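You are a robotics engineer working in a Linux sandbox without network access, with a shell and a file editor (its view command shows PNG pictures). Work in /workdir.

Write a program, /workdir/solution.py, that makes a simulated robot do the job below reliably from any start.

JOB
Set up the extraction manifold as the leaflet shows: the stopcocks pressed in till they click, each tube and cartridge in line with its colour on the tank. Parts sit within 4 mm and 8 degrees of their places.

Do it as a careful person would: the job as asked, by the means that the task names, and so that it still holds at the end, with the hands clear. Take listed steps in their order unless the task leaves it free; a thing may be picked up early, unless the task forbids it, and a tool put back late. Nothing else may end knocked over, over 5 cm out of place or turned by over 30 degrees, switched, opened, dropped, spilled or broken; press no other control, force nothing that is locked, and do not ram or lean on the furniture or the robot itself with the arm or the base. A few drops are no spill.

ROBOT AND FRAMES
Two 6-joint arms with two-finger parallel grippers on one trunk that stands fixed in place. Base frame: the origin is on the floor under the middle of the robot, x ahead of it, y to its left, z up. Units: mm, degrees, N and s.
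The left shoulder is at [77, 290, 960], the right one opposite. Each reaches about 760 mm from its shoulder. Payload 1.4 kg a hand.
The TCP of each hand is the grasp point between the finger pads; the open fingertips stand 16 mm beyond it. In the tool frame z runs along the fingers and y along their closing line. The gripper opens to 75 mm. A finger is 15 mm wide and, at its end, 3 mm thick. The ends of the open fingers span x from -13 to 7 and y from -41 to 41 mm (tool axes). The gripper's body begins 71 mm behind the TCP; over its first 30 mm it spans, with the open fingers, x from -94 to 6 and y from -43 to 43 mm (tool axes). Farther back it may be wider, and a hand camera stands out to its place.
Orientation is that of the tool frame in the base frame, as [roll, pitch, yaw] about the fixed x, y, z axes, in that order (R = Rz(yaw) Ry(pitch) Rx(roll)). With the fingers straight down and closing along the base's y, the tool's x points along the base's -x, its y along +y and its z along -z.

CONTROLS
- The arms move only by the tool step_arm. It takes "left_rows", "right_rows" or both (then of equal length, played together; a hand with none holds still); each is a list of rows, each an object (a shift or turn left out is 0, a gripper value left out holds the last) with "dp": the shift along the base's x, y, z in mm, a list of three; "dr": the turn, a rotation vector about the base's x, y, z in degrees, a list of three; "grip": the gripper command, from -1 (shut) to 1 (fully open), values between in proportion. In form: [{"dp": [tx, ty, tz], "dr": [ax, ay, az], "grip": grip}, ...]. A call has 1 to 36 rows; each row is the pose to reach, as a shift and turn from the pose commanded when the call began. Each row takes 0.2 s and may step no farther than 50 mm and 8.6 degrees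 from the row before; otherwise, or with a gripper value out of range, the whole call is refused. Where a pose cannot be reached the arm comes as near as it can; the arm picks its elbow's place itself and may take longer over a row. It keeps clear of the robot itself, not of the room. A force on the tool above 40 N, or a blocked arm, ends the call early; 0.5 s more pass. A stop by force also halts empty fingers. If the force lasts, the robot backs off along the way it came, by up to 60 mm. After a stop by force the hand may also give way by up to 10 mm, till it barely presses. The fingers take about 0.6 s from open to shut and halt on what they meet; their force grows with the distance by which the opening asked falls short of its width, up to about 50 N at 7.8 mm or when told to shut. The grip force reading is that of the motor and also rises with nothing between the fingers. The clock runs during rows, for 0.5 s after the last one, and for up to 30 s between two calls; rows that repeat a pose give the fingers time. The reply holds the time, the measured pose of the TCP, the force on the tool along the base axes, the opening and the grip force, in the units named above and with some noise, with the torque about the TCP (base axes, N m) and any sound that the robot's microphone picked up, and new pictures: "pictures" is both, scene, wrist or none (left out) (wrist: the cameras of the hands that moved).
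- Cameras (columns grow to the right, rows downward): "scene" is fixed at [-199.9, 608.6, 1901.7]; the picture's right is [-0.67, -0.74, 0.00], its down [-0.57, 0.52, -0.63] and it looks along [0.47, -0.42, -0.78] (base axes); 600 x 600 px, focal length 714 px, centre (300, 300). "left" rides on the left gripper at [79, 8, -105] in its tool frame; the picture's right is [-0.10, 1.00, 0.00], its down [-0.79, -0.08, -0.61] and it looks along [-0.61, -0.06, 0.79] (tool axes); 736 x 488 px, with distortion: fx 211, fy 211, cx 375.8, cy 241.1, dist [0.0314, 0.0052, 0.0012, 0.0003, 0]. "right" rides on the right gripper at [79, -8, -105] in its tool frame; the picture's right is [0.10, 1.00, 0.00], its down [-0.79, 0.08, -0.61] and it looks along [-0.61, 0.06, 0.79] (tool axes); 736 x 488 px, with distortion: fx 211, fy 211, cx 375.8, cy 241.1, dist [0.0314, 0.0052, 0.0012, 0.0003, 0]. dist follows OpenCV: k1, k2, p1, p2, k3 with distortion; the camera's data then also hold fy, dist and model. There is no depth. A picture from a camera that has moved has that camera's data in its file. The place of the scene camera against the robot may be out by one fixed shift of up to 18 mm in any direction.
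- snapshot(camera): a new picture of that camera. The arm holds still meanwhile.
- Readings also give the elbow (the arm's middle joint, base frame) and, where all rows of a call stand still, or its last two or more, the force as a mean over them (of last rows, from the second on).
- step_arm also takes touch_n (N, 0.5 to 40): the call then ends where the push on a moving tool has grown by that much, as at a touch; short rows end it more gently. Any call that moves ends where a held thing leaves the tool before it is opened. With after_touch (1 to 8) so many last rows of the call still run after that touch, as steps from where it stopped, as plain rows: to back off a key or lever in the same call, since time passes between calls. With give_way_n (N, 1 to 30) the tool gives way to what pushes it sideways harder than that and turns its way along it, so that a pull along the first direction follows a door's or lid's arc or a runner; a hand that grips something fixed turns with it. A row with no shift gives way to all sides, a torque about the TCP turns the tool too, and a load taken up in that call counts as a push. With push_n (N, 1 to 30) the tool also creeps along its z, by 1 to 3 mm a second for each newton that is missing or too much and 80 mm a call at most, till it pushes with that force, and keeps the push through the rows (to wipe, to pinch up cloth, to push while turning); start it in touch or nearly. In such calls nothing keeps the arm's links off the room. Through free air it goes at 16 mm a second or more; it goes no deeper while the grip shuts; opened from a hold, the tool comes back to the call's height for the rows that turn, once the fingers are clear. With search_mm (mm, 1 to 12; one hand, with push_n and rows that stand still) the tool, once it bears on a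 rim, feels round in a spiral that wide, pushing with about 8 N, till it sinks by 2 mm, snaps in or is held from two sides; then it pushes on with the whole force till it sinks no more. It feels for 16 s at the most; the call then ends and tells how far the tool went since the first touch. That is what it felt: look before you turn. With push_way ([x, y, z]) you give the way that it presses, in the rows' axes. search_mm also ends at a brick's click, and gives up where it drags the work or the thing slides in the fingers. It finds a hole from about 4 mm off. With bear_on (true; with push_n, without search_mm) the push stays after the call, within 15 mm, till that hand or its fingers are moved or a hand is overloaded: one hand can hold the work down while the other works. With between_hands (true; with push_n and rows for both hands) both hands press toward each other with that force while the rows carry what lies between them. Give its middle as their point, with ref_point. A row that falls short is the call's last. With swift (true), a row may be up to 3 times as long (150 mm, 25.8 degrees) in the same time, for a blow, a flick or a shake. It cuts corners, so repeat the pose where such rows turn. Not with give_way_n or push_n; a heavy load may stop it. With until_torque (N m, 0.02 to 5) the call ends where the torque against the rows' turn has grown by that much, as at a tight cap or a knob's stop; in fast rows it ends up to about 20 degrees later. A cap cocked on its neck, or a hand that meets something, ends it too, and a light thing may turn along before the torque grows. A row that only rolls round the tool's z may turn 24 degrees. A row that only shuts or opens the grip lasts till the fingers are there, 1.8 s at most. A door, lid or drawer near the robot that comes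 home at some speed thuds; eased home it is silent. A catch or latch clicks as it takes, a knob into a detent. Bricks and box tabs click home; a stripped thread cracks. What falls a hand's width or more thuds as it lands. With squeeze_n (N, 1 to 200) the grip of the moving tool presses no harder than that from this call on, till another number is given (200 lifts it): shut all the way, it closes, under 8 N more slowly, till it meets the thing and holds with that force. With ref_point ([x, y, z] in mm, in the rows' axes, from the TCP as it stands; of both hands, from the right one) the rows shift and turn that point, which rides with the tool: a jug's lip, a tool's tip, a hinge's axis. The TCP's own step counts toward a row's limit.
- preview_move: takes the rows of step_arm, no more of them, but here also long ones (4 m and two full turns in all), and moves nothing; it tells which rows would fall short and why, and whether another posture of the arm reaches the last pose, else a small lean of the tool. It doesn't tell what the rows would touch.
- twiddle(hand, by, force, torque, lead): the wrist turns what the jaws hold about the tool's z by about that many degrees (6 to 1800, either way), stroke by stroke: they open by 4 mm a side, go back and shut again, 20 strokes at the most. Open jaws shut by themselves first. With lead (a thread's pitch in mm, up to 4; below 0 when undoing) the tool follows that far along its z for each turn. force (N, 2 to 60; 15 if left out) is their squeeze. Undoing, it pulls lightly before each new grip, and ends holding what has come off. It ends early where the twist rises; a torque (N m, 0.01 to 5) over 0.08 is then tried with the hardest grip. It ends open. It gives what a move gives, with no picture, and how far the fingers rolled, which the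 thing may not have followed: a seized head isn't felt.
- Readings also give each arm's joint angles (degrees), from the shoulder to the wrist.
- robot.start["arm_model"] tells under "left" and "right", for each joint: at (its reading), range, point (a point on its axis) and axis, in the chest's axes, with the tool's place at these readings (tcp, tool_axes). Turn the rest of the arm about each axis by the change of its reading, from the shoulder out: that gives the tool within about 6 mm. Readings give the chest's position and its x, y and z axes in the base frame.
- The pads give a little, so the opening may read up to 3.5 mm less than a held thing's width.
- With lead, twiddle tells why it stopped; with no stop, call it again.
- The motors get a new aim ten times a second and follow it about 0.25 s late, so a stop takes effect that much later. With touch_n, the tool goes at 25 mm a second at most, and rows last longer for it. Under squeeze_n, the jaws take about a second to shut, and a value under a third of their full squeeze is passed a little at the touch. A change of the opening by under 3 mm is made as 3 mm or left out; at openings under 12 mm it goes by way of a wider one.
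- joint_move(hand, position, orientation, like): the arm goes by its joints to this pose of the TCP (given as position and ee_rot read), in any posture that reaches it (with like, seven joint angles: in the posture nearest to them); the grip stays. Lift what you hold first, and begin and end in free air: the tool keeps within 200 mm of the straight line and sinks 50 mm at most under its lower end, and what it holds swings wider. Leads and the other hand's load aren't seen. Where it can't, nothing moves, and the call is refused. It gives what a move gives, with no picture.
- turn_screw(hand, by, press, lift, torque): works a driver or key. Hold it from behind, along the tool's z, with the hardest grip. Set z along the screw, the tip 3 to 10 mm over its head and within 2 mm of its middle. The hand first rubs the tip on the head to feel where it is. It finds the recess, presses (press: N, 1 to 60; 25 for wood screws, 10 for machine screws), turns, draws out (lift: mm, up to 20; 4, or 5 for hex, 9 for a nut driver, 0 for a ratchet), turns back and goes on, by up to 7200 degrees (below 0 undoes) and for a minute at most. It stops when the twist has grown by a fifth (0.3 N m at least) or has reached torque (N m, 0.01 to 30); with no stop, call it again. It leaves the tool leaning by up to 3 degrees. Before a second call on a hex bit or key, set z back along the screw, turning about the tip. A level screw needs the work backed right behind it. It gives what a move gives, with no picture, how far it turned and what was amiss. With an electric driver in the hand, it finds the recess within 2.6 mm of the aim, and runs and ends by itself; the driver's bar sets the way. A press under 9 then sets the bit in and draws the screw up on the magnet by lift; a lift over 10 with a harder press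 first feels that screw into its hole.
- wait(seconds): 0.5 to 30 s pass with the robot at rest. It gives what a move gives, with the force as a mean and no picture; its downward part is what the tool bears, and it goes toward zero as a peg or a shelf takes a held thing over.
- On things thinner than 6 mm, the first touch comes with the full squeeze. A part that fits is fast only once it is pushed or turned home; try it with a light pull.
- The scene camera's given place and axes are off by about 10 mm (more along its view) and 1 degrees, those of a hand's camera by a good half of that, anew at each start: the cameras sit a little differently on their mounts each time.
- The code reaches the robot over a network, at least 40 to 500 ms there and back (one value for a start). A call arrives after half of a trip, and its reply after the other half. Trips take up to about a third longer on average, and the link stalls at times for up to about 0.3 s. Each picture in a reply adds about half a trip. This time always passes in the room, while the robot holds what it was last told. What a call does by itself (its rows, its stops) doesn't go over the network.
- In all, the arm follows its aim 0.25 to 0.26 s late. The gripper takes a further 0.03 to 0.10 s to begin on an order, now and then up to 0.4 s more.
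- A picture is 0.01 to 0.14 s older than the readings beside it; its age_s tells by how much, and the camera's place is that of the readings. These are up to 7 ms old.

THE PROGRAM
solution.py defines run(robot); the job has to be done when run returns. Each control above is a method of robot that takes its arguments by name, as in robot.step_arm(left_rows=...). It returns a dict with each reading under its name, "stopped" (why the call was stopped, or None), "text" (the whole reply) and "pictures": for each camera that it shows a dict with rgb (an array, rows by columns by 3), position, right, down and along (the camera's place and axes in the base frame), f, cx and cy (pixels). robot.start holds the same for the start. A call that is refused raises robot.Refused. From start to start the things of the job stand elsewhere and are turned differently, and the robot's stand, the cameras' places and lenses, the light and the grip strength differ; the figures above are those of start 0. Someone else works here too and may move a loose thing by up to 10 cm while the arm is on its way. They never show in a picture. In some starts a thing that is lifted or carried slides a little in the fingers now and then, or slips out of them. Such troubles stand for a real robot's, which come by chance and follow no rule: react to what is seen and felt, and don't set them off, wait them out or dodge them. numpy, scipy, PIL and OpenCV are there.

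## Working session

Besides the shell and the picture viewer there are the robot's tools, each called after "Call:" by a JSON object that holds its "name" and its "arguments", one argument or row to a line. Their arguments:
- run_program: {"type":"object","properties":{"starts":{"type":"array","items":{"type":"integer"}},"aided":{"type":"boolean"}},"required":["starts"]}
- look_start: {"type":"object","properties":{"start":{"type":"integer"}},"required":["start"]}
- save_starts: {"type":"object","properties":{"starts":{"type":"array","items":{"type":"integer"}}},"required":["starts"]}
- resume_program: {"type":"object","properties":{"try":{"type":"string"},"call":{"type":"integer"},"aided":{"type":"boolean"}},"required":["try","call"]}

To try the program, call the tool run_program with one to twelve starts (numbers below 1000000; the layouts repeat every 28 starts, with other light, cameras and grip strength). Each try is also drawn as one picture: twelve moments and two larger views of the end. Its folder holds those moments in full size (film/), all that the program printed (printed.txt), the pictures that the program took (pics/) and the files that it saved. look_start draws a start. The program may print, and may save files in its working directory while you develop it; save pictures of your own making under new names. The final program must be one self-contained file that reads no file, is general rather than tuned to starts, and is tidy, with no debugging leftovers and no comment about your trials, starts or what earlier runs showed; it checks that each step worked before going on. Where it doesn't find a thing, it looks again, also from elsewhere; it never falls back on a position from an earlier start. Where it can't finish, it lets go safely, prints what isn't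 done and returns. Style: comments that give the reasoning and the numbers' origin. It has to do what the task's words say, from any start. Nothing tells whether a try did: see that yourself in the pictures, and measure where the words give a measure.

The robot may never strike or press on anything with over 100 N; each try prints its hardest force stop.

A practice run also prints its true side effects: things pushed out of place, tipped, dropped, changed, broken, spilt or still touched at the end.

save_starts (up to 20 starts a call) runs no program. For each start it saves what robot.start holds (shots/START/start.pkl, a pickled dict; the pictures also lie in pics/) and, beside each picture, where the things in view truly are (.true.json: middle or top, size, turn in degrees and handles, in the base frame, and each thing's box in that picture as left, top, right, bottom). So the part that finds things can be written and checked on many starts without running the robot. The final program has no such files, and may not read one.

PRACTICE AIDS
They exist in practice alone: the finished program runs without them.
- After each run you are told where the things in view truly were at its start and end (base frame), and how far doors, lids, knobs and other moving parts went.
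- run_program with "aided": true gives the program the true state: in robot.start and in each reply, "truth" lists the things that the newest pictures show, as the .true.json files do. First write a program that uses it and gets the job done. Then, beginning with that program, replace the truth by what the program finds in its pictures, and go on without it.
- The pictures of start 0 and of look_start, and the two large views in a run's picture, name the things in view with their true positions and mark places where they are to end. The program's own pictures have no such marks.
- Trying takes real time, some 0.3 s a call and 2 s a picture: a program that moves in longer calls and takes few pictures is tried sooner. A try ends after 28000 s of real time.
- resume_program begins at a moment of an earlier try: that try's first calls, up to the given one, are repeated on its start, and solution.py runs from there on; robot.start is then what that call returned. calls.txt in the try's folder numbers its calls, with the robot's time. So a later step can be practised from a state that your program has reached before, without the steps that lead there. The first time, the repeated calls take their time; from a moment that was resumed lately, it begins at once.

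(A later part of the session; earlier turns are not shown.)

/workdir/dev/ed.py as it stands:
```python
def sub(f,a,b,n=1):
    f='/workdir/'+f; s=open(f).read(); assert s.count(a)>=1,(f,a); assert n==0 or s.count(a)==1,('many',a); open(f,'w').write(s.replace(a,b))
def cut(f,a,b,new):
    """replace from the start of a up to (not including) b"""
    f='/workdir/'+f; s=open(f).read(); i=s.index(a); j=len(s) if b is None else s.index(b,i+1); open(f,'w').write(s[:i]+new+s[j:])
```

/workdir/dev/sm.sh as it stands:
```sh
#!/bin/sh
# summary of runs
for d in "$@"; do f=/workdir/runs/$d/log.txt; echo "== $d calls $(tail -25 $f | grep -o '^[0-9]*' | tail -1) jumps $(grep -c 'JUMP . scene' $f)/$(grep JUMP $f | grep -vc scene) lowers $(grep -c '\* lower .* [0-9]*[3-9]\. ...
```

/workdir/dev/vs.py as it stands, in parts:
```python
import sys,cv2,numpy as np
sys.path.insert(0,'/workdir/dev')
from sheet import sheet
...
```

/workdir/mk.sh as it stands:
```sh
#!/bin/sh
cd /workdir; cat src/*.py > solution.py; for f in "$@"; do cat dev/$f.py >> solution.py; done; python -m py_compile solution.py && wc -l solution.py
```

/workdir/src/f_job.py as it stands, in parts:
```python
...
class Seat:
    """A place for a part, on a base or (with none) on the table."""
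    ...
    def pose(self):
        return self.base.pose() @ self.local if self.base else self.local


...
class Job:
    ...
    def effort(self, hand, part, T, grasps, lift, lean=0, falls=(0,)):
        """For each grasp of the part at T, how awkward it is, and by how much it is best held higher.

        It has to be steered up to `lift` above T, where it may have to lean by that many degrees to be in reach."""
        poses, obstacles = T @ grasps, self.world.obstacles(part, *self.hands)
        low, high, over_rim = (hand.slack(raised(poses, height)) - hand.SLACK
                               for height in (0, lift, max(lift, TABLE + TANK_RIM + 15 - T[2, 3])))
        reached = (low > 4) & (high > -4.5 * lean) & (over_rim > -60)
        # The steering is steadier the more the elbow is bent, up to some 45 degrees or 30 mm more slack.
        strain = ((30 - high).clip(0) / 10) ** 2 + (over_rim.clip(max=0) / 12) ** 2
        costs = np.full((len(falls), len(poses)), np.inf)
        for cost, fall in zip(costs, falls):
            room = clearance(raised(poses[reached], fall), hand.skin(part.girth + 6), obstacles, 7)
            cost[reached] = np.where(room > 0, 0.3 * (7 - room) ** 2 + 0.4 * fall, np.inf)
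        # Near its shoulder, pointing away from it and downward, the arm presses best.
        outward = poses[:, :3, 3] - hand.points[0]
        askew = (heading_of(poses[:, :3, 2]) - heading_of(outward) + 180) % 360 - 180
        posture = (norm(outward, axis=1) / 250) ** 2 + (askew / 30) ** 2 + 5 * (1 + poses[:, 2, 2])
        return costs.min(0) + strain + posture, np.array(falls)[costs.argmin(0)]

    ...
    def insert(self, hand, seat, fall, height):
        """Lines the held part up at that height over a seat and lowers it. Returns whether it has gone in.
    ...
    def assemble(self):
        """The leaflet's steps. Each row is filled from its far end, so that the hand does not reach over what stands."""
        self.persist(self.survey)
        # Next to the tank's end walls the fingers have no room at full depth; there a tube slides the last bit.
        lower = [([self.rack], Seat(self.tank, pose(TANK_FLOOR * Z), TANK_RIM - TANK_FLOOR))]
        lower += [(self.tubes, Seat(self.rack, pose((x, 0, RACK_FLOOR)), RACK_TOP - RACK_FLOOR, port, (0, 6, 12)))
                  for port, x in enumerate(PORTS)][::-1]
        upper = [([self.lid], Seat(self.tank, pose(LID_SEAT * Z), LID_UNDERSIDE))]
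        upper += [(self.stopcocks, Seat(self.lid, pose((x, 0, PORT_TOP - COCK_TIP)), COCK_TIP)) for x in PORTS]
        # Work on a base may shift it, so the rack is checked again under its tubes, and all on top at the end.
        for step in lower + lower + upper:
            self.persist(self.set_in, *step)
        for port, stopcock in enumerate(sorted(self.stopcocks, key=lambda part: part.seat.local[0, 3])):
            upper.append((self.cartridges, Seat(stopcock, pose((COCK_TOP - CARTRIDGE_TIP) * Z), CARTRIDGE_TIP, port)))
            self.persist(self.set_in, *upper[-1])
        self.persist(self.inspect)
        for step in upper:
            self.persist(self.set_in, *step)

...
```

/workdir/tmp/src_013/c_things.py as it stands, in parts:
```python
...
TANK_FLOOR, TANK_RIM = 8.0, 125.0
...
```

View /workdir/tmp/s0.png

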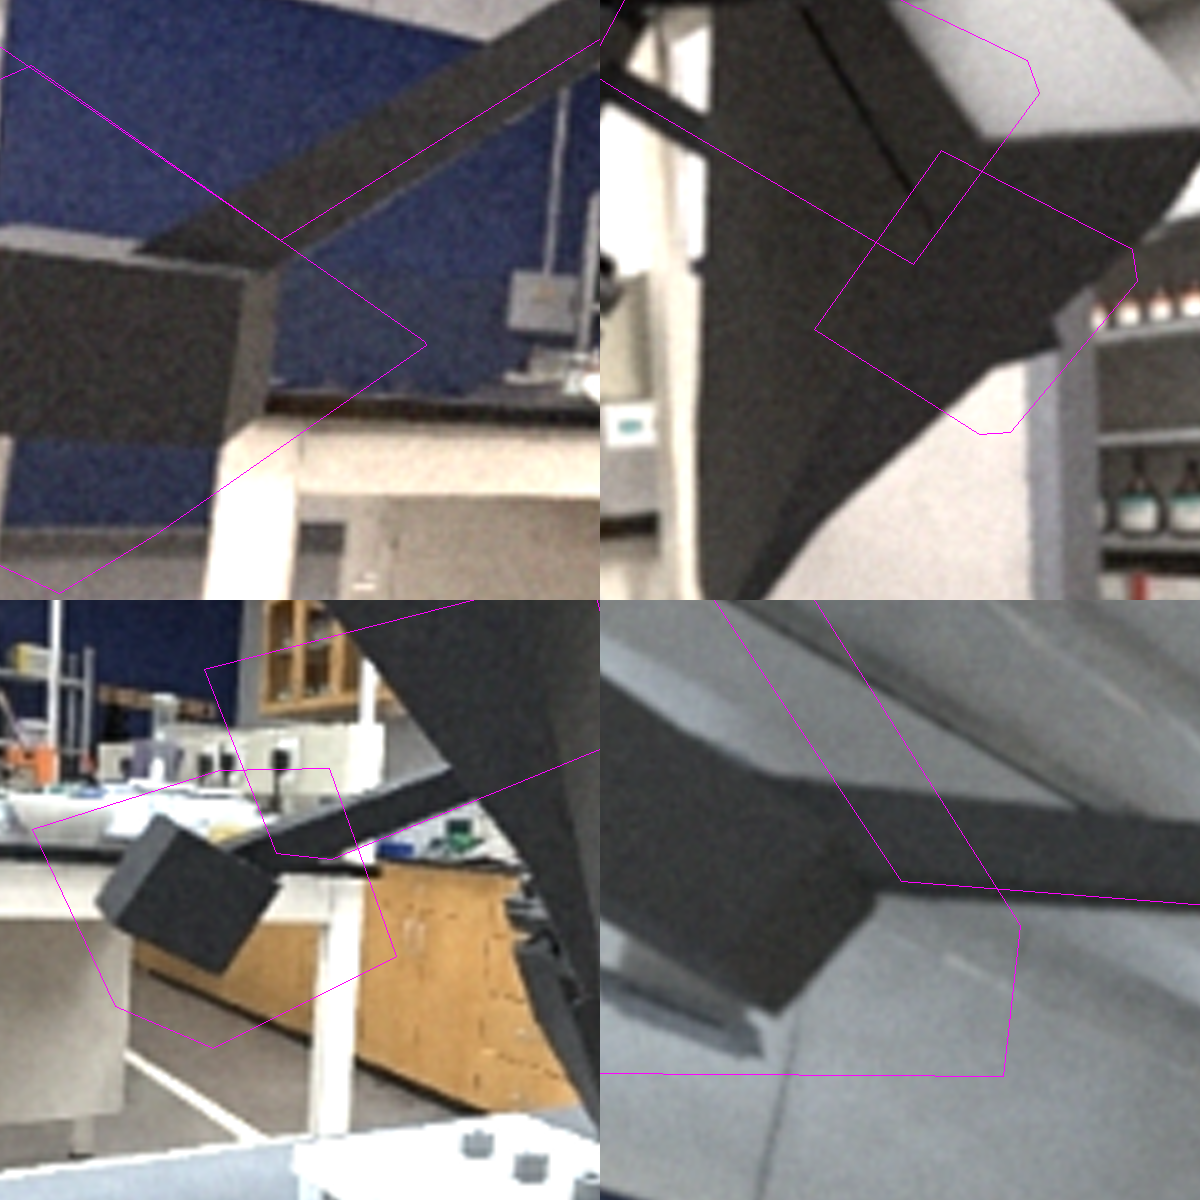

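```bash
cd /workdir; cat > tmp/e1.py <<'E'
import sys; sys.path.insert(0,'/workdir/dev')
from ed import *
f='src/f_job.py'
sub(f,'((30 - high).clip(0) / 10) ** 2','((30 - high).clip(0, 30) / 10) ** 2')
sub(f,'''Seat(self.tank, pose(TANK_FLOOR * Z), TANK_RIM - TANK_FLOOR))]''','''Seat(self.tank, pose(TANK_FLOOR * Z), TANK_RIM - TANK_FLOOR, None, (0, 3)))]''')
E
python tmp/e1.py; sed -n '/def set_in/,/def inspect/p' src/f_job.py; cd dev; export OMP_NUM_THREADS=1 OPENBLAS_NUM_THREADS=1; (python t19.py 2 6 > ../tmp/a.txt &  python t19.py 25 18 > ../tmp/b.txt; wait); cut -c1-100 ../tmp/a.txt ../tmp/b.txt; cd ..; ./mk.sh debug
```

```text
    def set_in(self, parts, seat):
        """One try at a step, from whatever state the last one has left."""
        self.find_lost()
        parts = self.candidates(parts, seat)
        part, hand = parts[0], parts[0].carrier()
        if not self.flaw(part):
            return
        inside, astray = part.parent is seat.base, self.misfit(part) and not part.clicked
        if hand:
            grasp = inverse(part.pose()) @ hand.pose()
        else:
            part, hand, grasp, spin = self.plan(parts, seat)
        # The idle hand comes to watch as soon as the busy one is out of its way, and not while their arms would cross.
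        crossing = not inside and hand.side * part.pose()[1, 3] < -100
        if inside:
            self.watch(hand.other, part, grasp, seat)
        elif crossing:
            self.park(hand.other)
        if not hand.held:
            self.pick(hand, part, grasp, spin)
        if crossing:
            self.carry(hand, seat)
            self.watch(hand.other, part, grasp, seat)
        elif not inside:
            self.watch(hand.other, part, grasp, seat)
            self.carry(hand, seat)
        # What only sits askew need not come out of its hole to be set right.
        if astray and not self.insert(hand, seat, part.fall, part.fall + 4 if inside else seat.entry + 8):
            self.put_back(hand)
            raise Setback(f"the {part.name} does not go in")
        if part in self.stopcocks:
            hand.press()
        self.release(hand, seat)
        self.look([hand, hand.other], part)
        if self.flaw(part):
            raise Setback(f"the {part.name} {self.flaw(part)}")

    def inspect(self):
 2 rR120,45 r3 s-1 f3 | t5L30,45 r2 s41 f6 | t2L90,40 r6 s38/13 | t1L100,45 r2 s113 f6 | s0L60,30 r6
 6 rR100,55 r2 s23 f3 | t5L30,50 r2 s45 f6 | t2L90,45 r4 s45 | t1L100,45 r2 s99 f6 | s0L50,35 r6 s43
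61s
25 rR100,50 r3 s34 f3 | t5L0,55 r6 s42 | t2L80,35 r6 s41/15 | t1L100,45 r2 s108 f6 | s0L60,35 r6 s41
18 rR110,50 r2 s32 f3 | t5L30,50 r2 s43 f6 | t2L80,45 r5 s47 f6 | t1L100,45 r2 s98 f6 | s0L60,35 r6 
61s
1569 solution.py
```

Call:
{"name": "run_program", "arguments": {
  "starts": [48,30,53]
}}

```text
start 48: the program ran to its end; ended at 1173 s after 680 calls; force stops 0; side effects: none; picture: runs/016_start48/film.png
truly, at the start (base frame, mm): manifold tank middle [551.0, 49.0, 802.0], turned -114.0 degrees; manifold rack middle [548.0, -282.0, 803.0], turned -97.0 degrees; manifold lid middle [416.0, 359.0, 780.0], turned -86.0 degrees; collection tube middle [545.0, 308.0, 798.0], turned -86.0 degrees; collection tube middle [537.0, 427.0, 798.0], turned -86.0 degrees; collection tube middle [534.0, 467.0, 798.0], turned -86.0 degrees; collection tube middle [542.0, 347.0, 798.0], turned -86.0 degrees; collection tube middle [547.0, 268.0, 798.0], turned -86.0 degrees; collection tube middle [539.0, 387.0, 798.0], turned -86.0 degrees; extraction cartridge middle [441.0, -249.0, 785.0], turned -97.0 degrees; extraction cartridge middle [428.0, -368.0, 785.0], turned -97.0 degrees; extraction cartridge middle [437.0, -289.0, 785.0], turned -97.0 degrees; extraction cartridge middle [451.0, -170.0, 785.0], turned -97.0 degrees; extraction cartridge middle [446.0, -209.0, 785.0], turned -97.0 degrees; extraction cartridge middle [432.0, -328.0, 785.0], turned -97.0 degrees; stopcock middle [382.0, -162.0, 768.0], turned -97.0 degrees
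truly, at the end (base frame, mm): manifold tank middle [551.0, 50.0, 802.0], turned -114.0 degrees; manifold rack middle [566.0, 54.0, 803.0], turned -114.0 degrees; manifold lid middle [567.0, 54.0, 869.0], turned -114.0 degrees; collection tube middle [591.0, 112.0, 804.0], turned -113.0 degrees; collection tube middle [604.0, 140.0, 804.0], turned -115.0 degrees; collection tube middle [581.0, 84.0, 804.0], turned -133.0 degrees; collection tube middle [553.0, 21.0, 804.0], turned -123.0 degrees; collection tube middle [540.0, -5.0, 804.0], turned -113.0 degrees; collection tube middle [528.0, -33.0, 804.0], turned -135.0 degrees; extraction cartridge middle [441.0, -249.0, 785.0], turned -97.0 degrees; extraction cartridge middle [428.0, -368.0, 785.0], turned -97.0 degrees; extraction cartridge middle [437.0, -289.0, 785.0], turned -97.0 degrees; extraction cartridge middle [451.0, -170.0, 785.0], turned -97.0 degrees; extraction cartridge middle [446.0, -209.0, 785.0], turned -97.0 degrees; extraction cartridge middle [432.0, -329.0, 785.0], turned -97.0 degrees; stopcock middle [601.0, 142.0, 892.0], turned -114.0 degrees
528 Setback: the stopcock has not clicked
558 Setback: the stopcock has not clicked
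589 Setback: the stopcock has not clicked
622 Setback: the stopcock has not clicked
650 Setback: the stopcock has not clicked
678 Setback: the stopcock has not clicked
678 Given up: the stopcock has not clicked
680 Not done: stopcock has not clicked (1 of 6)
680 Not done: stopcock is not in its place (3 of 6)
680 Not done: cartridge is not in its place (6 of 6)
real 1527

start 30: the program ran to its end; ended at 2508 s after 1701 calls; force stops 0; side effects: none; picture: runs/016_start30/film.png
truly, at the start (base frame, mm): manifold tank middle [549.0, 67.0, 802.0], turned -92.0 degrees; manifold rack middle [551.0, -272.0, 803.0], turned -94.0 degrees; manifold lid middle [433.0, 365.0, 780.0], turned -91.0 degrees; collection tube middle [557.0, 303.0, 798.0], turned -91.0 degrees; collection tube middle [559.0, 423.0, 798.0], turned -91.0 degrees; collection tube middle [559.0, 463.0, 798.0], turned -91.0 degrees; collection tube middle [558.0, 343.0, 798.0], turned -91.0 degrees; collection tube middle [557.0, 263.0, 798.0], turned -91.0 degrees; collection tube middle [558.0, 383.0, 798.0], turned -91.0 degrees; extraction cartridge middle [443.0, -244.0, 785.0], turned -94.0 degrees; extraction cartridge middle [435.0, -364.0, 785.0], turned -94.0 degrees; extraction cartridge middle [440.0, -284.0, 785.0], turned -94.0 degrees; extraction cartridge middle [448.0, -164.0, 785.0], turned -94.0 degrees; extraction cartridge middle [446.0, -204.0, 785.0], turned -94.0 degrees; extraction cartridge middle [437.0, -324.0, 785.0], turned -94.0 degrees; stopcock middle [380.0, -159.0, 768.0], turned -94.0 degrees
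truly, at the end (base frame, mm): manifold tank middle [549.0, 68.0, 802.0], turned -92.0 degrees; manifold rack middle [564.0, 80.0, 803.0], turned -92.0 degrees; manifold lid middle [564.0, 79.0, 869.0], turned -92.0 degrees; collection tube middle [565.0, 143.0, 804.0], turned -102.0 degrees; collection tube middle [567.0, 173.0, 804.0], turned -93.0 degrees; collection tube middle [564.0, 114.0, 804.0], turned -122.0 degrees; collection tube middle [563.0, 46.0, 804.0], turned -102.0 degrees; collection tube middle [561.0, -14.0, 804.0], turned -143.0 degrees; collection tube middle [561.0, 16.0, 804.0], turned -112.0 degrees; extraction cartridge middle [566.0, 144.0, 937.0], turned -20.0 degrees; extraction cartridge middle [567.0, 174.0, 937.0], turned -38.0 degrees; extraction cartridge middle [565.0, 113.0, 937.0], turned -36.0 degrees; extraction cartridge middle [563.0, 46.0, 937.0], turned -63.0 degrees; extraction cartridge middle [560.0, -14.0, 937.0], turned -51.0 degrees; extraction cartridge middle [562.0, 16.0, 937.0], turned -31.0 degrees; stopcock middle [563.0, 174.0, 892.0], turned -93.0 degrees
488 Setback: the stopcock has not clicked
1033 Setback: the cartridge does not go in
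1289 Setback: the cartridge does not go in
1454 Setback: the cartridge does not go in
real 3693

start 53: the program ran to its end; ended at 1601 s after 934 calls; force stops 0; side effects: none; picture: runs/016_start53/film.png
truly, at the start (base frame, mm): manifold tank middle [516.0, 60.0, 802.0], turned -87.0 degrees; manifold rack middle [610.0, -264.0, 803.0], turned -97.0 degrees; manifold lid middle [463.0, 379.0, 780.0], turned -102.0 degrees; collection tube middle [574.0, 295.0, 798.0], turned -102.0 degrees; collection tube middle [598.0, 412.0, 798.0], turned -102.0 degrees; collection tube middle [606.0, 451.0, 798.0], turned -102.0 degrees; collection tube middle [582.0, 334.0, 798.0], turned -102.0 degrees; collection tube middle [565.0, 255.0, 798.0], turned -102.0 degrees; collection tube middle [590.0, 373.0, 798.0], turned -102.0 degrees; extraction cartridge middle [503.0, -231.0, 785.0], turned -97.0 degrees; extraction cartridge middle [489.0, -350.0, 785.0], turned -97.0 degrees; extraction cartridge middle [498.0, -271.0, 785.0], turned -97.0 degrees; extraction cartridge middle [512.0, -152.0, 785.0], turned -97.0 degrees; extraction cartridge middle [507.0, -191.0, 785.0], turned -97.0 degrees; extraction cartridge middle [494.0, -311.0, 785.0], turned -97.0 degrees; stopcock middle [443.0, -144.0, 768.0], turned -97.0 degrees
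truly, at the end (base frame, mm): manifold tank middle [515.0, 60.0, 802.0], turned -87.0 degrees; manifold rack middle [528.0, 71.0, 803.0], turned -87.0 degrees; manifold lid middle [527.0, 73.0, 869.0], turned -87.0 degrees; collection tube middle [524.0, 135.0, 804.0], turned -108.0 degrees; collection tube middle [522.0, 165.0, 804.0], turned -97.0 degrees; collection tube middle [526.0, 106.0, 804.0], turned -127.0 degrees; collection tube middle [529.0, 37.0, 804.0], turned -117.0 degrees; collection tube middle [533.0, -23.0, 804.0], turned 172.0 degrees; collection tube middle [531.0, 8.0, 804.0], turned -116.0 degrees; extraction cartridge middle [523.0, 136.0, 937.0], turned -32.0 degrees; extraction cartridge middle [522.0, 167.0, 937.0], turned -47.0 degrees; extraction cartridge middle [525.0, 107.0, 937.0], turned -35.0 degrees; extraction cartridge middle [528.0, 39.0, 937.0], turned -70.0 degrees; extraction cartridge middle [531.0, -21.0, 937.0], turned -49.0 degrees; extraction cartridge middle [530.0, 9.0, 937.0], turned -43.0 degrees; stopcock middle [518.0, 166.0, 892.0], turned -86.0 degrees
456 Setback: the stopcock has not clicked
586 Setback: the stopcock has not clicked
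real 2106
```

```bash
cd /workdir; dev/sm.sh 016_start48 016_start30 016_start53; grep '\* plan\|\* press\|\* watch' runs/016_start48/log.txt | tail -n +17 | cut -c1-150
```

```text
== 016_start48 calls 680 jumps 18/1 lowers 11  lid [-0.3 -0.1 -1.3 -0.1 -0.3 -0. ] rack [-0.  -0.9 -0.8 -0.1 -0.5  0.3] real 1517 cpu 156
528 !! Setback: the stopcock has not clicked
558 !! Setback: the stopcock has not clicked
589 !! Setback: the stopcock has not clicked
622 !! Setback: the stopcock has not clicked
650 !! Setback: the stopcock has not clicked
678 !! Setback: the stopcock has not clicked
678 !! Given up: the stopcock has not clicked
680 !! Not done: stopcock has not clicked (1 of 6)
680 !! Not done: stopcock is not in its place (3 of 6)
680 !! Not done: cartridge is not in its place (6 of 6)
== 016_start30 calls 1701 jumps 71/10 lowers 54  lid [ 1.   1.6 -1.  -0.  -0.2 -0.1] rack [ 2.2  1.4 -0.7  0.  -0.7 -0.1] real 3682 cpu 379
488 !! Setback: the stopcock has not clicked
1033 !! Setback: the cartridge does not go in
1289 !! Setback: the cartridge does not go in
1454 !! Setback: the cartridge does not go in
922    ', {'right hand out of reach, approached as far as the arm can': 'row 1 (row 1: joint 4 at its end (1 is at the shoulder); short by 6.0 mm and 1.0 degrees)'})
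938    ', {'right hand out of reach, approached as far as the arm can': 'row 1 (row 1: joint 4 at its end (1 is at the shoulder); short by 5.0 mm and 0.0 degrees)'})
951    ', {'right hand out of reach, approached as far as the arm can': 'row 1 (row 1: joint 4 at its end (1 is at the shoulder); short by 5.0 mm and 0.0 degrees)'})
967    ', {'right hand out of reach, approached as far as the arm can': 'row 1 (row 1: joint 4 at its end (1 is at the shoulder); short by 5.0 mm and 0.0 degrees)'})
984    ', {'right hand out of reach, approached as far as the arm can': 'row 1 (row 1: joint 4 at its end (1 is at the shoulder); short by 6.0 mm and 1.0 degrees)'})
1002    ', {'right hand out of reach, approached as far as the arm can': 'row 1 (row 1: joint 4 at its end (1 is at the shoulder); short by 5.0 mm and 1.0 degrees)'})
1005    ', {'right hand out of reach, approached as far as the arm can': 'row 1 (row 1: joint 4 at its end (1 is at the shoulder); short by 4.0 mm and 1.0 degrees)'})
1033    ', {'right hand out of reach, approached as far as the arm can': 'row 4 (row 4: joint 4 at its end (1 is at the shoulder); short by 6.0 mm and 1.0 degrees)'})
== 016_start53 calls 934 jumps 39/9 lowers 20  lid [-1.9  0.6 -0.8 -0.1 -0.5  0. ] rack [ 0.2 -0.4 -0.7 -0.  -0.5 -0.2] real 2085 cpu 233
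456 !! Setback: the stopcock has not clicked
586 !! Setback: the stopcock has not clicked
363 * plan stopcock 15 left (70, 40) spin 0.0 fall 0 room [6.1 6.9] slack [85.8 49.8]
381 * watch right [557.2 -18.3 965.8] (1, 50)
408 * press True 22.2 [ 2.3 -0.3  2.8]
412 * plan stopcock 16 left (70, 40) spin 0.0 fall 0 room [6.3 6.6] slack [52.4 55.2]
428 * watch right [552.2 -46.4 964.6] (1, 50)
462 * press True 24.2 [-5.2  1.6 -3.1]
466 * plan stopcock 17 left (70, 50) spin 0.0 fall 0 room [6.5 6.2] slack [ 49.3 100.6]
487 * watch right [570.4 -40.2 949.4] (1, 50)
524 * press False 22.3 [-1.   1.   1.6]
528 * plan stopcock 17 left (90, 40) spin 0.0 fall 0 room [8.  6.9] slack [73.9 67.3]
529 * watch right [559.5 -75.2 970.6] (-1, 36)
554 * press False 23.2 [-3.9  1.4  0.6]
558 * plan stopcock 17 left (90, 40) spin 0.0 fall 0 room [8.  6.9] slack [73.4 67.5]
558 * watch right [558.3 -75.8 968.9] (-1, 35)
585 * press False 22.6 [-1.3 -0.2  0.1]
589 * plan stopcock 17 left (90, 40) spin 0.0 fall 0 room [8.  6.9] slack [73.9 67.8]
589 * watch right [558.2 -75.4 968.7] (-1, 35)
618 * press False 23.3 [ 2.7 -1.5  1.3]
622 * plan stopcock 17 left (90, 40) spin 0.0 fall 0 room [7.9 6.9] slack [74.3 68.1]
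622 * watch right [558.3 -75.5 968.6] (-1, 35)
646 * press False 22.9 [-5.2  2.8 -1.4]
650 * plan stopcock 17 left (90, 40) spin 0.0 fall 0 room [7.6 6.9] slack [74.2 67.9]
650 * watch right [558.2 -75.6 968.7] (-1, 35)
674 * press False 24.9 [ 3.  -2.1  1.1]
```

```bash
cd /workdir; awk '$1>=500 && $1<=560' runs/016_start48/log.txt | cut -c1-175
```

```text
500   look l jump [-0.2  0.2 -0.6] tank 0.99 cartrB 1.00 rack 0.27 lid 0.84 tube 0.04 stopc 1.00 stopc* 0.82 cartr 0.92 held [0.  0.  0.2 0.  0.  0. ]
501   look r jump [-0. -0.  0.] lid 0.89 stopc 0.28 stopc* 0.62 held [ 0.   0.1 -0.   0.  -0.   0. ]
502     step l 3 [ 0.1  0.2 -2.5] [-0.1 -0.  -0.1]  -> [574.9, 84.8, 929.0] F [0.4, 0.1, -0.8] w 11.3 53.6 
503     step l 3 [ 0.7  0.2 -2.5] [-0.2 -0.1 -0. ]  -> [576.8, 85.6, 928.3] F [0.3, -0.3, 1.7] w 11.3 53.6 
504     step l 3 [-0.7 -0.2 -2.5] [-0.  0. -0.]  -> [576.0, 85.8, 926.1] F [-0.3, 0.2, 1.2] w 11.3 54.1 
505     step l 3 [-0.1 -0.4 -2.5] [-0. -0. -0.]  -> [576.0, 84.8, 922.5] F [-2.1, 1.1, 0.5] w 11.3 54.0 
506     step l 3 [-0.   0.3 -2.5] [-0.1 -0.  -0. ]  -> [576.5, 84.9, 921.2] F [0.4, 0.2, 1.6] w 11.5 53.3 
507     step l 3 [-0.4  0.3 -2.5] [-0.  0.  0.]  -> [575.7, 85.7, 918.3] F [1.3, 0.0, 1.1] w 11.3 56.3 
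507 * lower stopcock 3.0 [-0.2  0.4  3.   0.1 -0.1  0.1] [ 0.8 -0.2  0.9]
508   look l jump [ 0.2 -0.5  0.3] tank 0.98 cartrB 0.98 rack 0.36 lid 0.92 tube 0.08 stopc* 0.76 cartr 0.92 held [ 0.1 -0.1  0.1  0.  -0.   0.2]
509   look r jump [-0.1  0.1  0.2] lid 0.88 stopc 0.43 stopc* 0.69 held [ 0.   0.  -0.1  0.1 -0.   0. ]
510     step l 3 [ 0.4 -0.  -2.5] [-0.   0.1 -0.1]  -> [575.7, 85.8, 916.4] F [-0.5, -1.0, 1.5] w 11.3 53.5 
510 * lower stopcock 0.8 [-0.4  0.2  1.4  0.  -0.3  0.4] [ 0.2 -0.1  1.6]
511     step l 5 [-3.9  1.9 -5.1] [0.6 1.3 0.2]  -> [576.3, 85.9, 915.8] F [-3.6, 1.0, 0.9] w 11.3 54.0 
512     step l 5 [-9.5  3.4 -9.9] [1.  2.9 0.1]  -> [574.9, 85.5, 915.2] F [-1.8, -0.2, 3.8] w 11.3 53.8 
513     step l 5 [-6.2  2.9 -6.8] [0.8 1.8 0.2]  -> [574.2, 86.2, 914.3] F [1.3, -0.1, 7.7] w 11.3 53.3 
514     step l 5 [-5.4  3.  -6. ] [0.8 1.6 0.2]  -> [573.7, 87.2, 912.8] F [0.0, -0.1, 7.3] w 11.3 54.0 
515     step l 5 [-8.   3.5 -7.5] [1.  2.3 0.2]  -> [573.0, 87.2, 911.4] F [1.7, -0.4, 12.5] w 11.3 53.4 
516     step l 5 [-3.4  2.  -3.5] [0.6 0.9 0.2]  -> [573.0, 87.5, 910.9] F [2.2, -0.1, 13.9] w 11.3 53.9 
517     step l 5 [-2.9  2.  -3.1] [0.5 0.8 0.2]  -> [572.2, 86.4, 910.6] F [1.9, -0.1, 14.2] w 11.3 54.0 
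518     step l 5 [-4.9  3.1 -4.9] [0.8 1.3 0.2]  -> [572.3, 87.7, 909.6] F [0.6, -0.3, 16.7] w 11.3 58.0 
519     step l 5 [-6.7  3.3 -5.6] [0.9 1.8 0.2]  -> [570.6, 89.0, 907.3] F [2.9, -1.2, 15.7] w 11.3 53.6 
520     step l 5 [-7.6  3.9 -6.2] [1.1 2.  0.2]  -> [570.1, 89.2, 906.2] F [2.9, -0.8, 19.1] w 11.3 54.0 
521     step l 5 [-6.7  3.8 -5.4] [1.  1.7 0.2]  -> [569.8, 89.4, 905.1] F [1.1, -0.8, 21.6] w 11.3 54.3 
522     step l 5 [-8.1  3.8 -5.5] [1.  2.  0.2]  -> [569.4, 90.4, 902.4] F [4.6, -2.4, 20.8] w 11.5 55.4 
523     step l 5 [-7.8  4.2 -5.5] [1.2 1.9 0.2]  -> [568.8, 91.3, 899.8] F [5.9, -2.4, 22.3] w 11.5 53.0 
524     step l 15 [ 81.1 -40.8  75. ] [-11.3 -22.3  -2.5]  -> [576.2, 85.1, 916.2] F [-1.0, 1.0, 1.6] w 11.5 53.5 
524 * press False 22.3 [-1.   1.   1.6]
525     step l 2 [0. 0. 0.] [0. 0. 0.]  -> [575.0, 85.4, 914.5] F [-2.1, 0.6, 0.0] w 19.3 0.0 
526     step l 7 [-21.8  21.1  25.7] [ 0.1  0.  -0. ]  -> [555.3, 105.6, 939.5] F [4.3, -0.3, -0.4] w 19.3 0.0 
526 * release lid [-0.3 -0.5 -1.3 -0.1 -0.2  0.1] rack [-0.1 -0.8 -0.9 -0.  -0.4  0.3] real 1121 cpu 135
527   look l jump [-0.  -0.3 -0.5] tank 1.00 cartrB 0.96 rack 0.31 lid 0.88 tube 0.08 stopc 0.95 cartr 0.61 
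528   look r jump [ 0.1  0.3 -0. ] lid 0.89 stopc 0.50 
528 !! Setback: the stopcock has not clicked
528 * plan stopcock 17 left (90, 40) spin 0.0 fall 0 room [8.  6.9] slack [73.9 67.3]
529     step r 3 [-11.1 -35.   20.3] [-0.7 14.8 -0.4]  -> [567.2, -70.3, 975.7] F [0.5, 0.0, -0.1] w 20.9 0.0 
529 * watch right [559.5 -75.2 970.6] (-1, 36)
530     step l 1 [ 0.   0.1 12. ] [0. 0. 0.]  -> [554.4, 106.1, 951.8] F [-1.0, 0.1, -1.1] w 19.3 0.0 
531     step l 4 [ 23.7 -23.    4.9] [ 3.5  8.  19.5]  -> [578.7, 85.1, 959.8] F [-4.5, 3.0, -0.6] w 26.5 0.1 
532   look l jump [0.4 0.8 0.7] rack 0.14 lid 0.92 stopc 0.92 
533     step l 4 [-0.6 -2.2 -8.4] [0.1 0.4 0.7]  -> [576.6, 82.5, 950.5] F [-2.2, 2.0, -2.2] w 26.5 0.2 
534     step l 3 [ 0.9 -0.3 -1.8] [-0.1 -0.3  0.1]  -> [578.1, 82.1, 947.6] F [2.0, -0.1, 0.0] w 26.5 0.0 
535     step l 5 [ -0.2  -0.1 -28.5] [ 0.1 -0.4 -0.1]  -> [577.3, 81.4, 920.9] F [-0.7, 0.4, 1.5] w 26.5 0.2 
536   look l jump [0.3 0.6 0.3] tank 0.98 rack 0.25 lid 0.91 tube 0.00 stopc 0.92 
537     step l 3 [ 0.3  0.  -2. ] [-0.  -0.1  0.1]  -> [577.1, 81.5, 918.2] F [-0.1, 0.2, 1.5] w 26.5 0.1 
538     step l 2 [0. 0. 0.] [0. 0. 0.]  -> [578.3, 81.1, 917.2] F [0.2, 0.2, 0.2] w 11.5 53.8 
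539   look l jump [-0.   0.1 -0.4] tank 0.99 rack 0.28 lid 0.89 tube 0.00 stopc 0.95 stopc* 0.92 held [-0.3 -0.1  0.7  0.5 -0.1 -0.1]
539 * pick stopcock 11.5 [-0.9  1.1  1.5 -0.2 -0.1 -0. ]
540     step l 5 [-5.8  2.7 -6.4] [0.8 1.7 0. ]  -> [577.8, 82.0, 916.6] F [3.2, -1.4, 2.5] w 11.5 54.9 
541     step l 5 [-2.3  0.9 -3.2] [ 0.3  0.7 -0. ]  -> [577.3, 82.1, 915.7] F [1.7, -0.9, 4.6] w 11.5 54.4 
542     step l 5 [-1.6  1.1 -2.6] [0.3 0.5 0.1]  -> [577.6, 81.4, 915.1] F [-2.6, 1.9, 2.8] w 11.5 53.8 
543     step l 5 [-7.6  3.5 -7.1] [1.  2.1 0. ]  -> [577.3, 82.7, 914.3] F [2.7, -0.8, 9.4] w 11.5 54.1 
544     step l 5 [-4.   1.6 -4.1] [ 0.5  1.1 -0. ]  -> [576.8, 82.8, 913.6] F [2.1, -0.2, 10.7] w 11.5 54.3 
545     step l 5 [-4.8  2.2 -4.8] [0.6 1.3 0. ]  -> [575.9, 82.6, 912.6] F [0.0, 0.7, 11.2] w 11.5 53.4 
546     step l 5 [-9.8  4.2 -7.7] [ 1.1  2.6 -0. ]  -> [575.1, 84.2, 911.1] F [0.3, -0.8, 15.3] w 11.5 53.4 
547     step l 5 [-3.2  1.3 -2.8] [ 0.3  0.8 -0. ]  -> [575.0, 83.6, 910.4] F [0.8, -0.2, 17.2] w 11.5 53.8 
548     step l 5 [-5.9  2.2 -4.3] [ 0.6  1.5 -0. ]  -> [574.7, 84.9, 909.4] F [0.0, -0.6, 17.8] w 11.5 53.8 
549     step l 5 [-7.   2.7 -4.8] [ 0.7  1.8 -0. ]  -> [572.9, 84.3, 907.0] F [0.3, 0.5, 19.3] w 11.5 53.7 
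550     step l 5 [-8.6  3.9 -5.4] [1.  2.2 0. ]  -> [572.4, 84.6, 906.0] F [-0.3, 0.4, 21.2] w 11.5 54.1 
551     step l 5 [-8.9  3.6 -5.2] [ 0.9  2.2 -0. ]  -> [571.3, 84.4, 904.5] F [1.7, -0.1, 22.6] w 11.5 54.1 
552     step l 5 [-8.5  3.5 -4.9] [ 0.9  2.1 -0. ]  -> [571.0, 85.1, 902.9] F [6.3, -2.1, 23.2] w 11.5 54.1 
553     step l 5 [-6.1  2.6 -4.4] [ 0.7  1.5 -0. ]  -> [571.1, 86.7, 899.1] F [1.7, -1.1, 23.0] w 11.5 53.7 
554     step l 16 [ 84.1 -36.   67.6] [ -9.5 -22.1   0. ]  -> [578.2, 81.3, 917.1] F [-3.9, 1.4, 0.6] w 11.5 53.6 
554 * press False 23.2 [-3.9  1.4  0.6]
555     step l 2 [0. 0. 0.] [0. 0. 0.]  -> [578.1, 81.5, 917.1] F [1.6, 0.0, 0.0] w 19.3 0.1 
556     step l 7 [ 0.1  0.2 40. ] [ 0. -0. -0.]  -> [578.1, 82.3, 954.5] F [-0.4, -0.6, -0.5] w 19.3 0.1 
556 * release lid [ 0.5 -0.1 -1.3 -0.1 -0.2 -0.1] rack [-0.  -0.8 -0.8 -0.  -0.4  0.3] real 1205 cpu 139
557   look l jump [-0.1  0.1 -0.6] tank 1.00 rack 0.13 lid 0.94 stopc 0.92 
558   look r jump [-0.3 -0.3 -0.3] cartrB 1.00 lid 0.92 stopc 0.50 
558 !! Setback: the stopcock has not clicked
558 * plan stopcock 17 left (90, 40) spin 0.0 fall 0 room [8.  6.9] slack [73.4 67.5]
558 * watch right [558.3 -75.8 968.9] (-1, 35)
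559     step l 1 [-0.3  0.1  1.9] [ 0.1  0.3 -2.3]  -> [578.2, 81.7, 957.3] F [2.0, -2.2, -0.9] w 26.5 0.1 
560   look l jump [-0.5 -0.6  0.3] tank 1.00 rack 0.09 lid 0.71 stopc 0.36 
```

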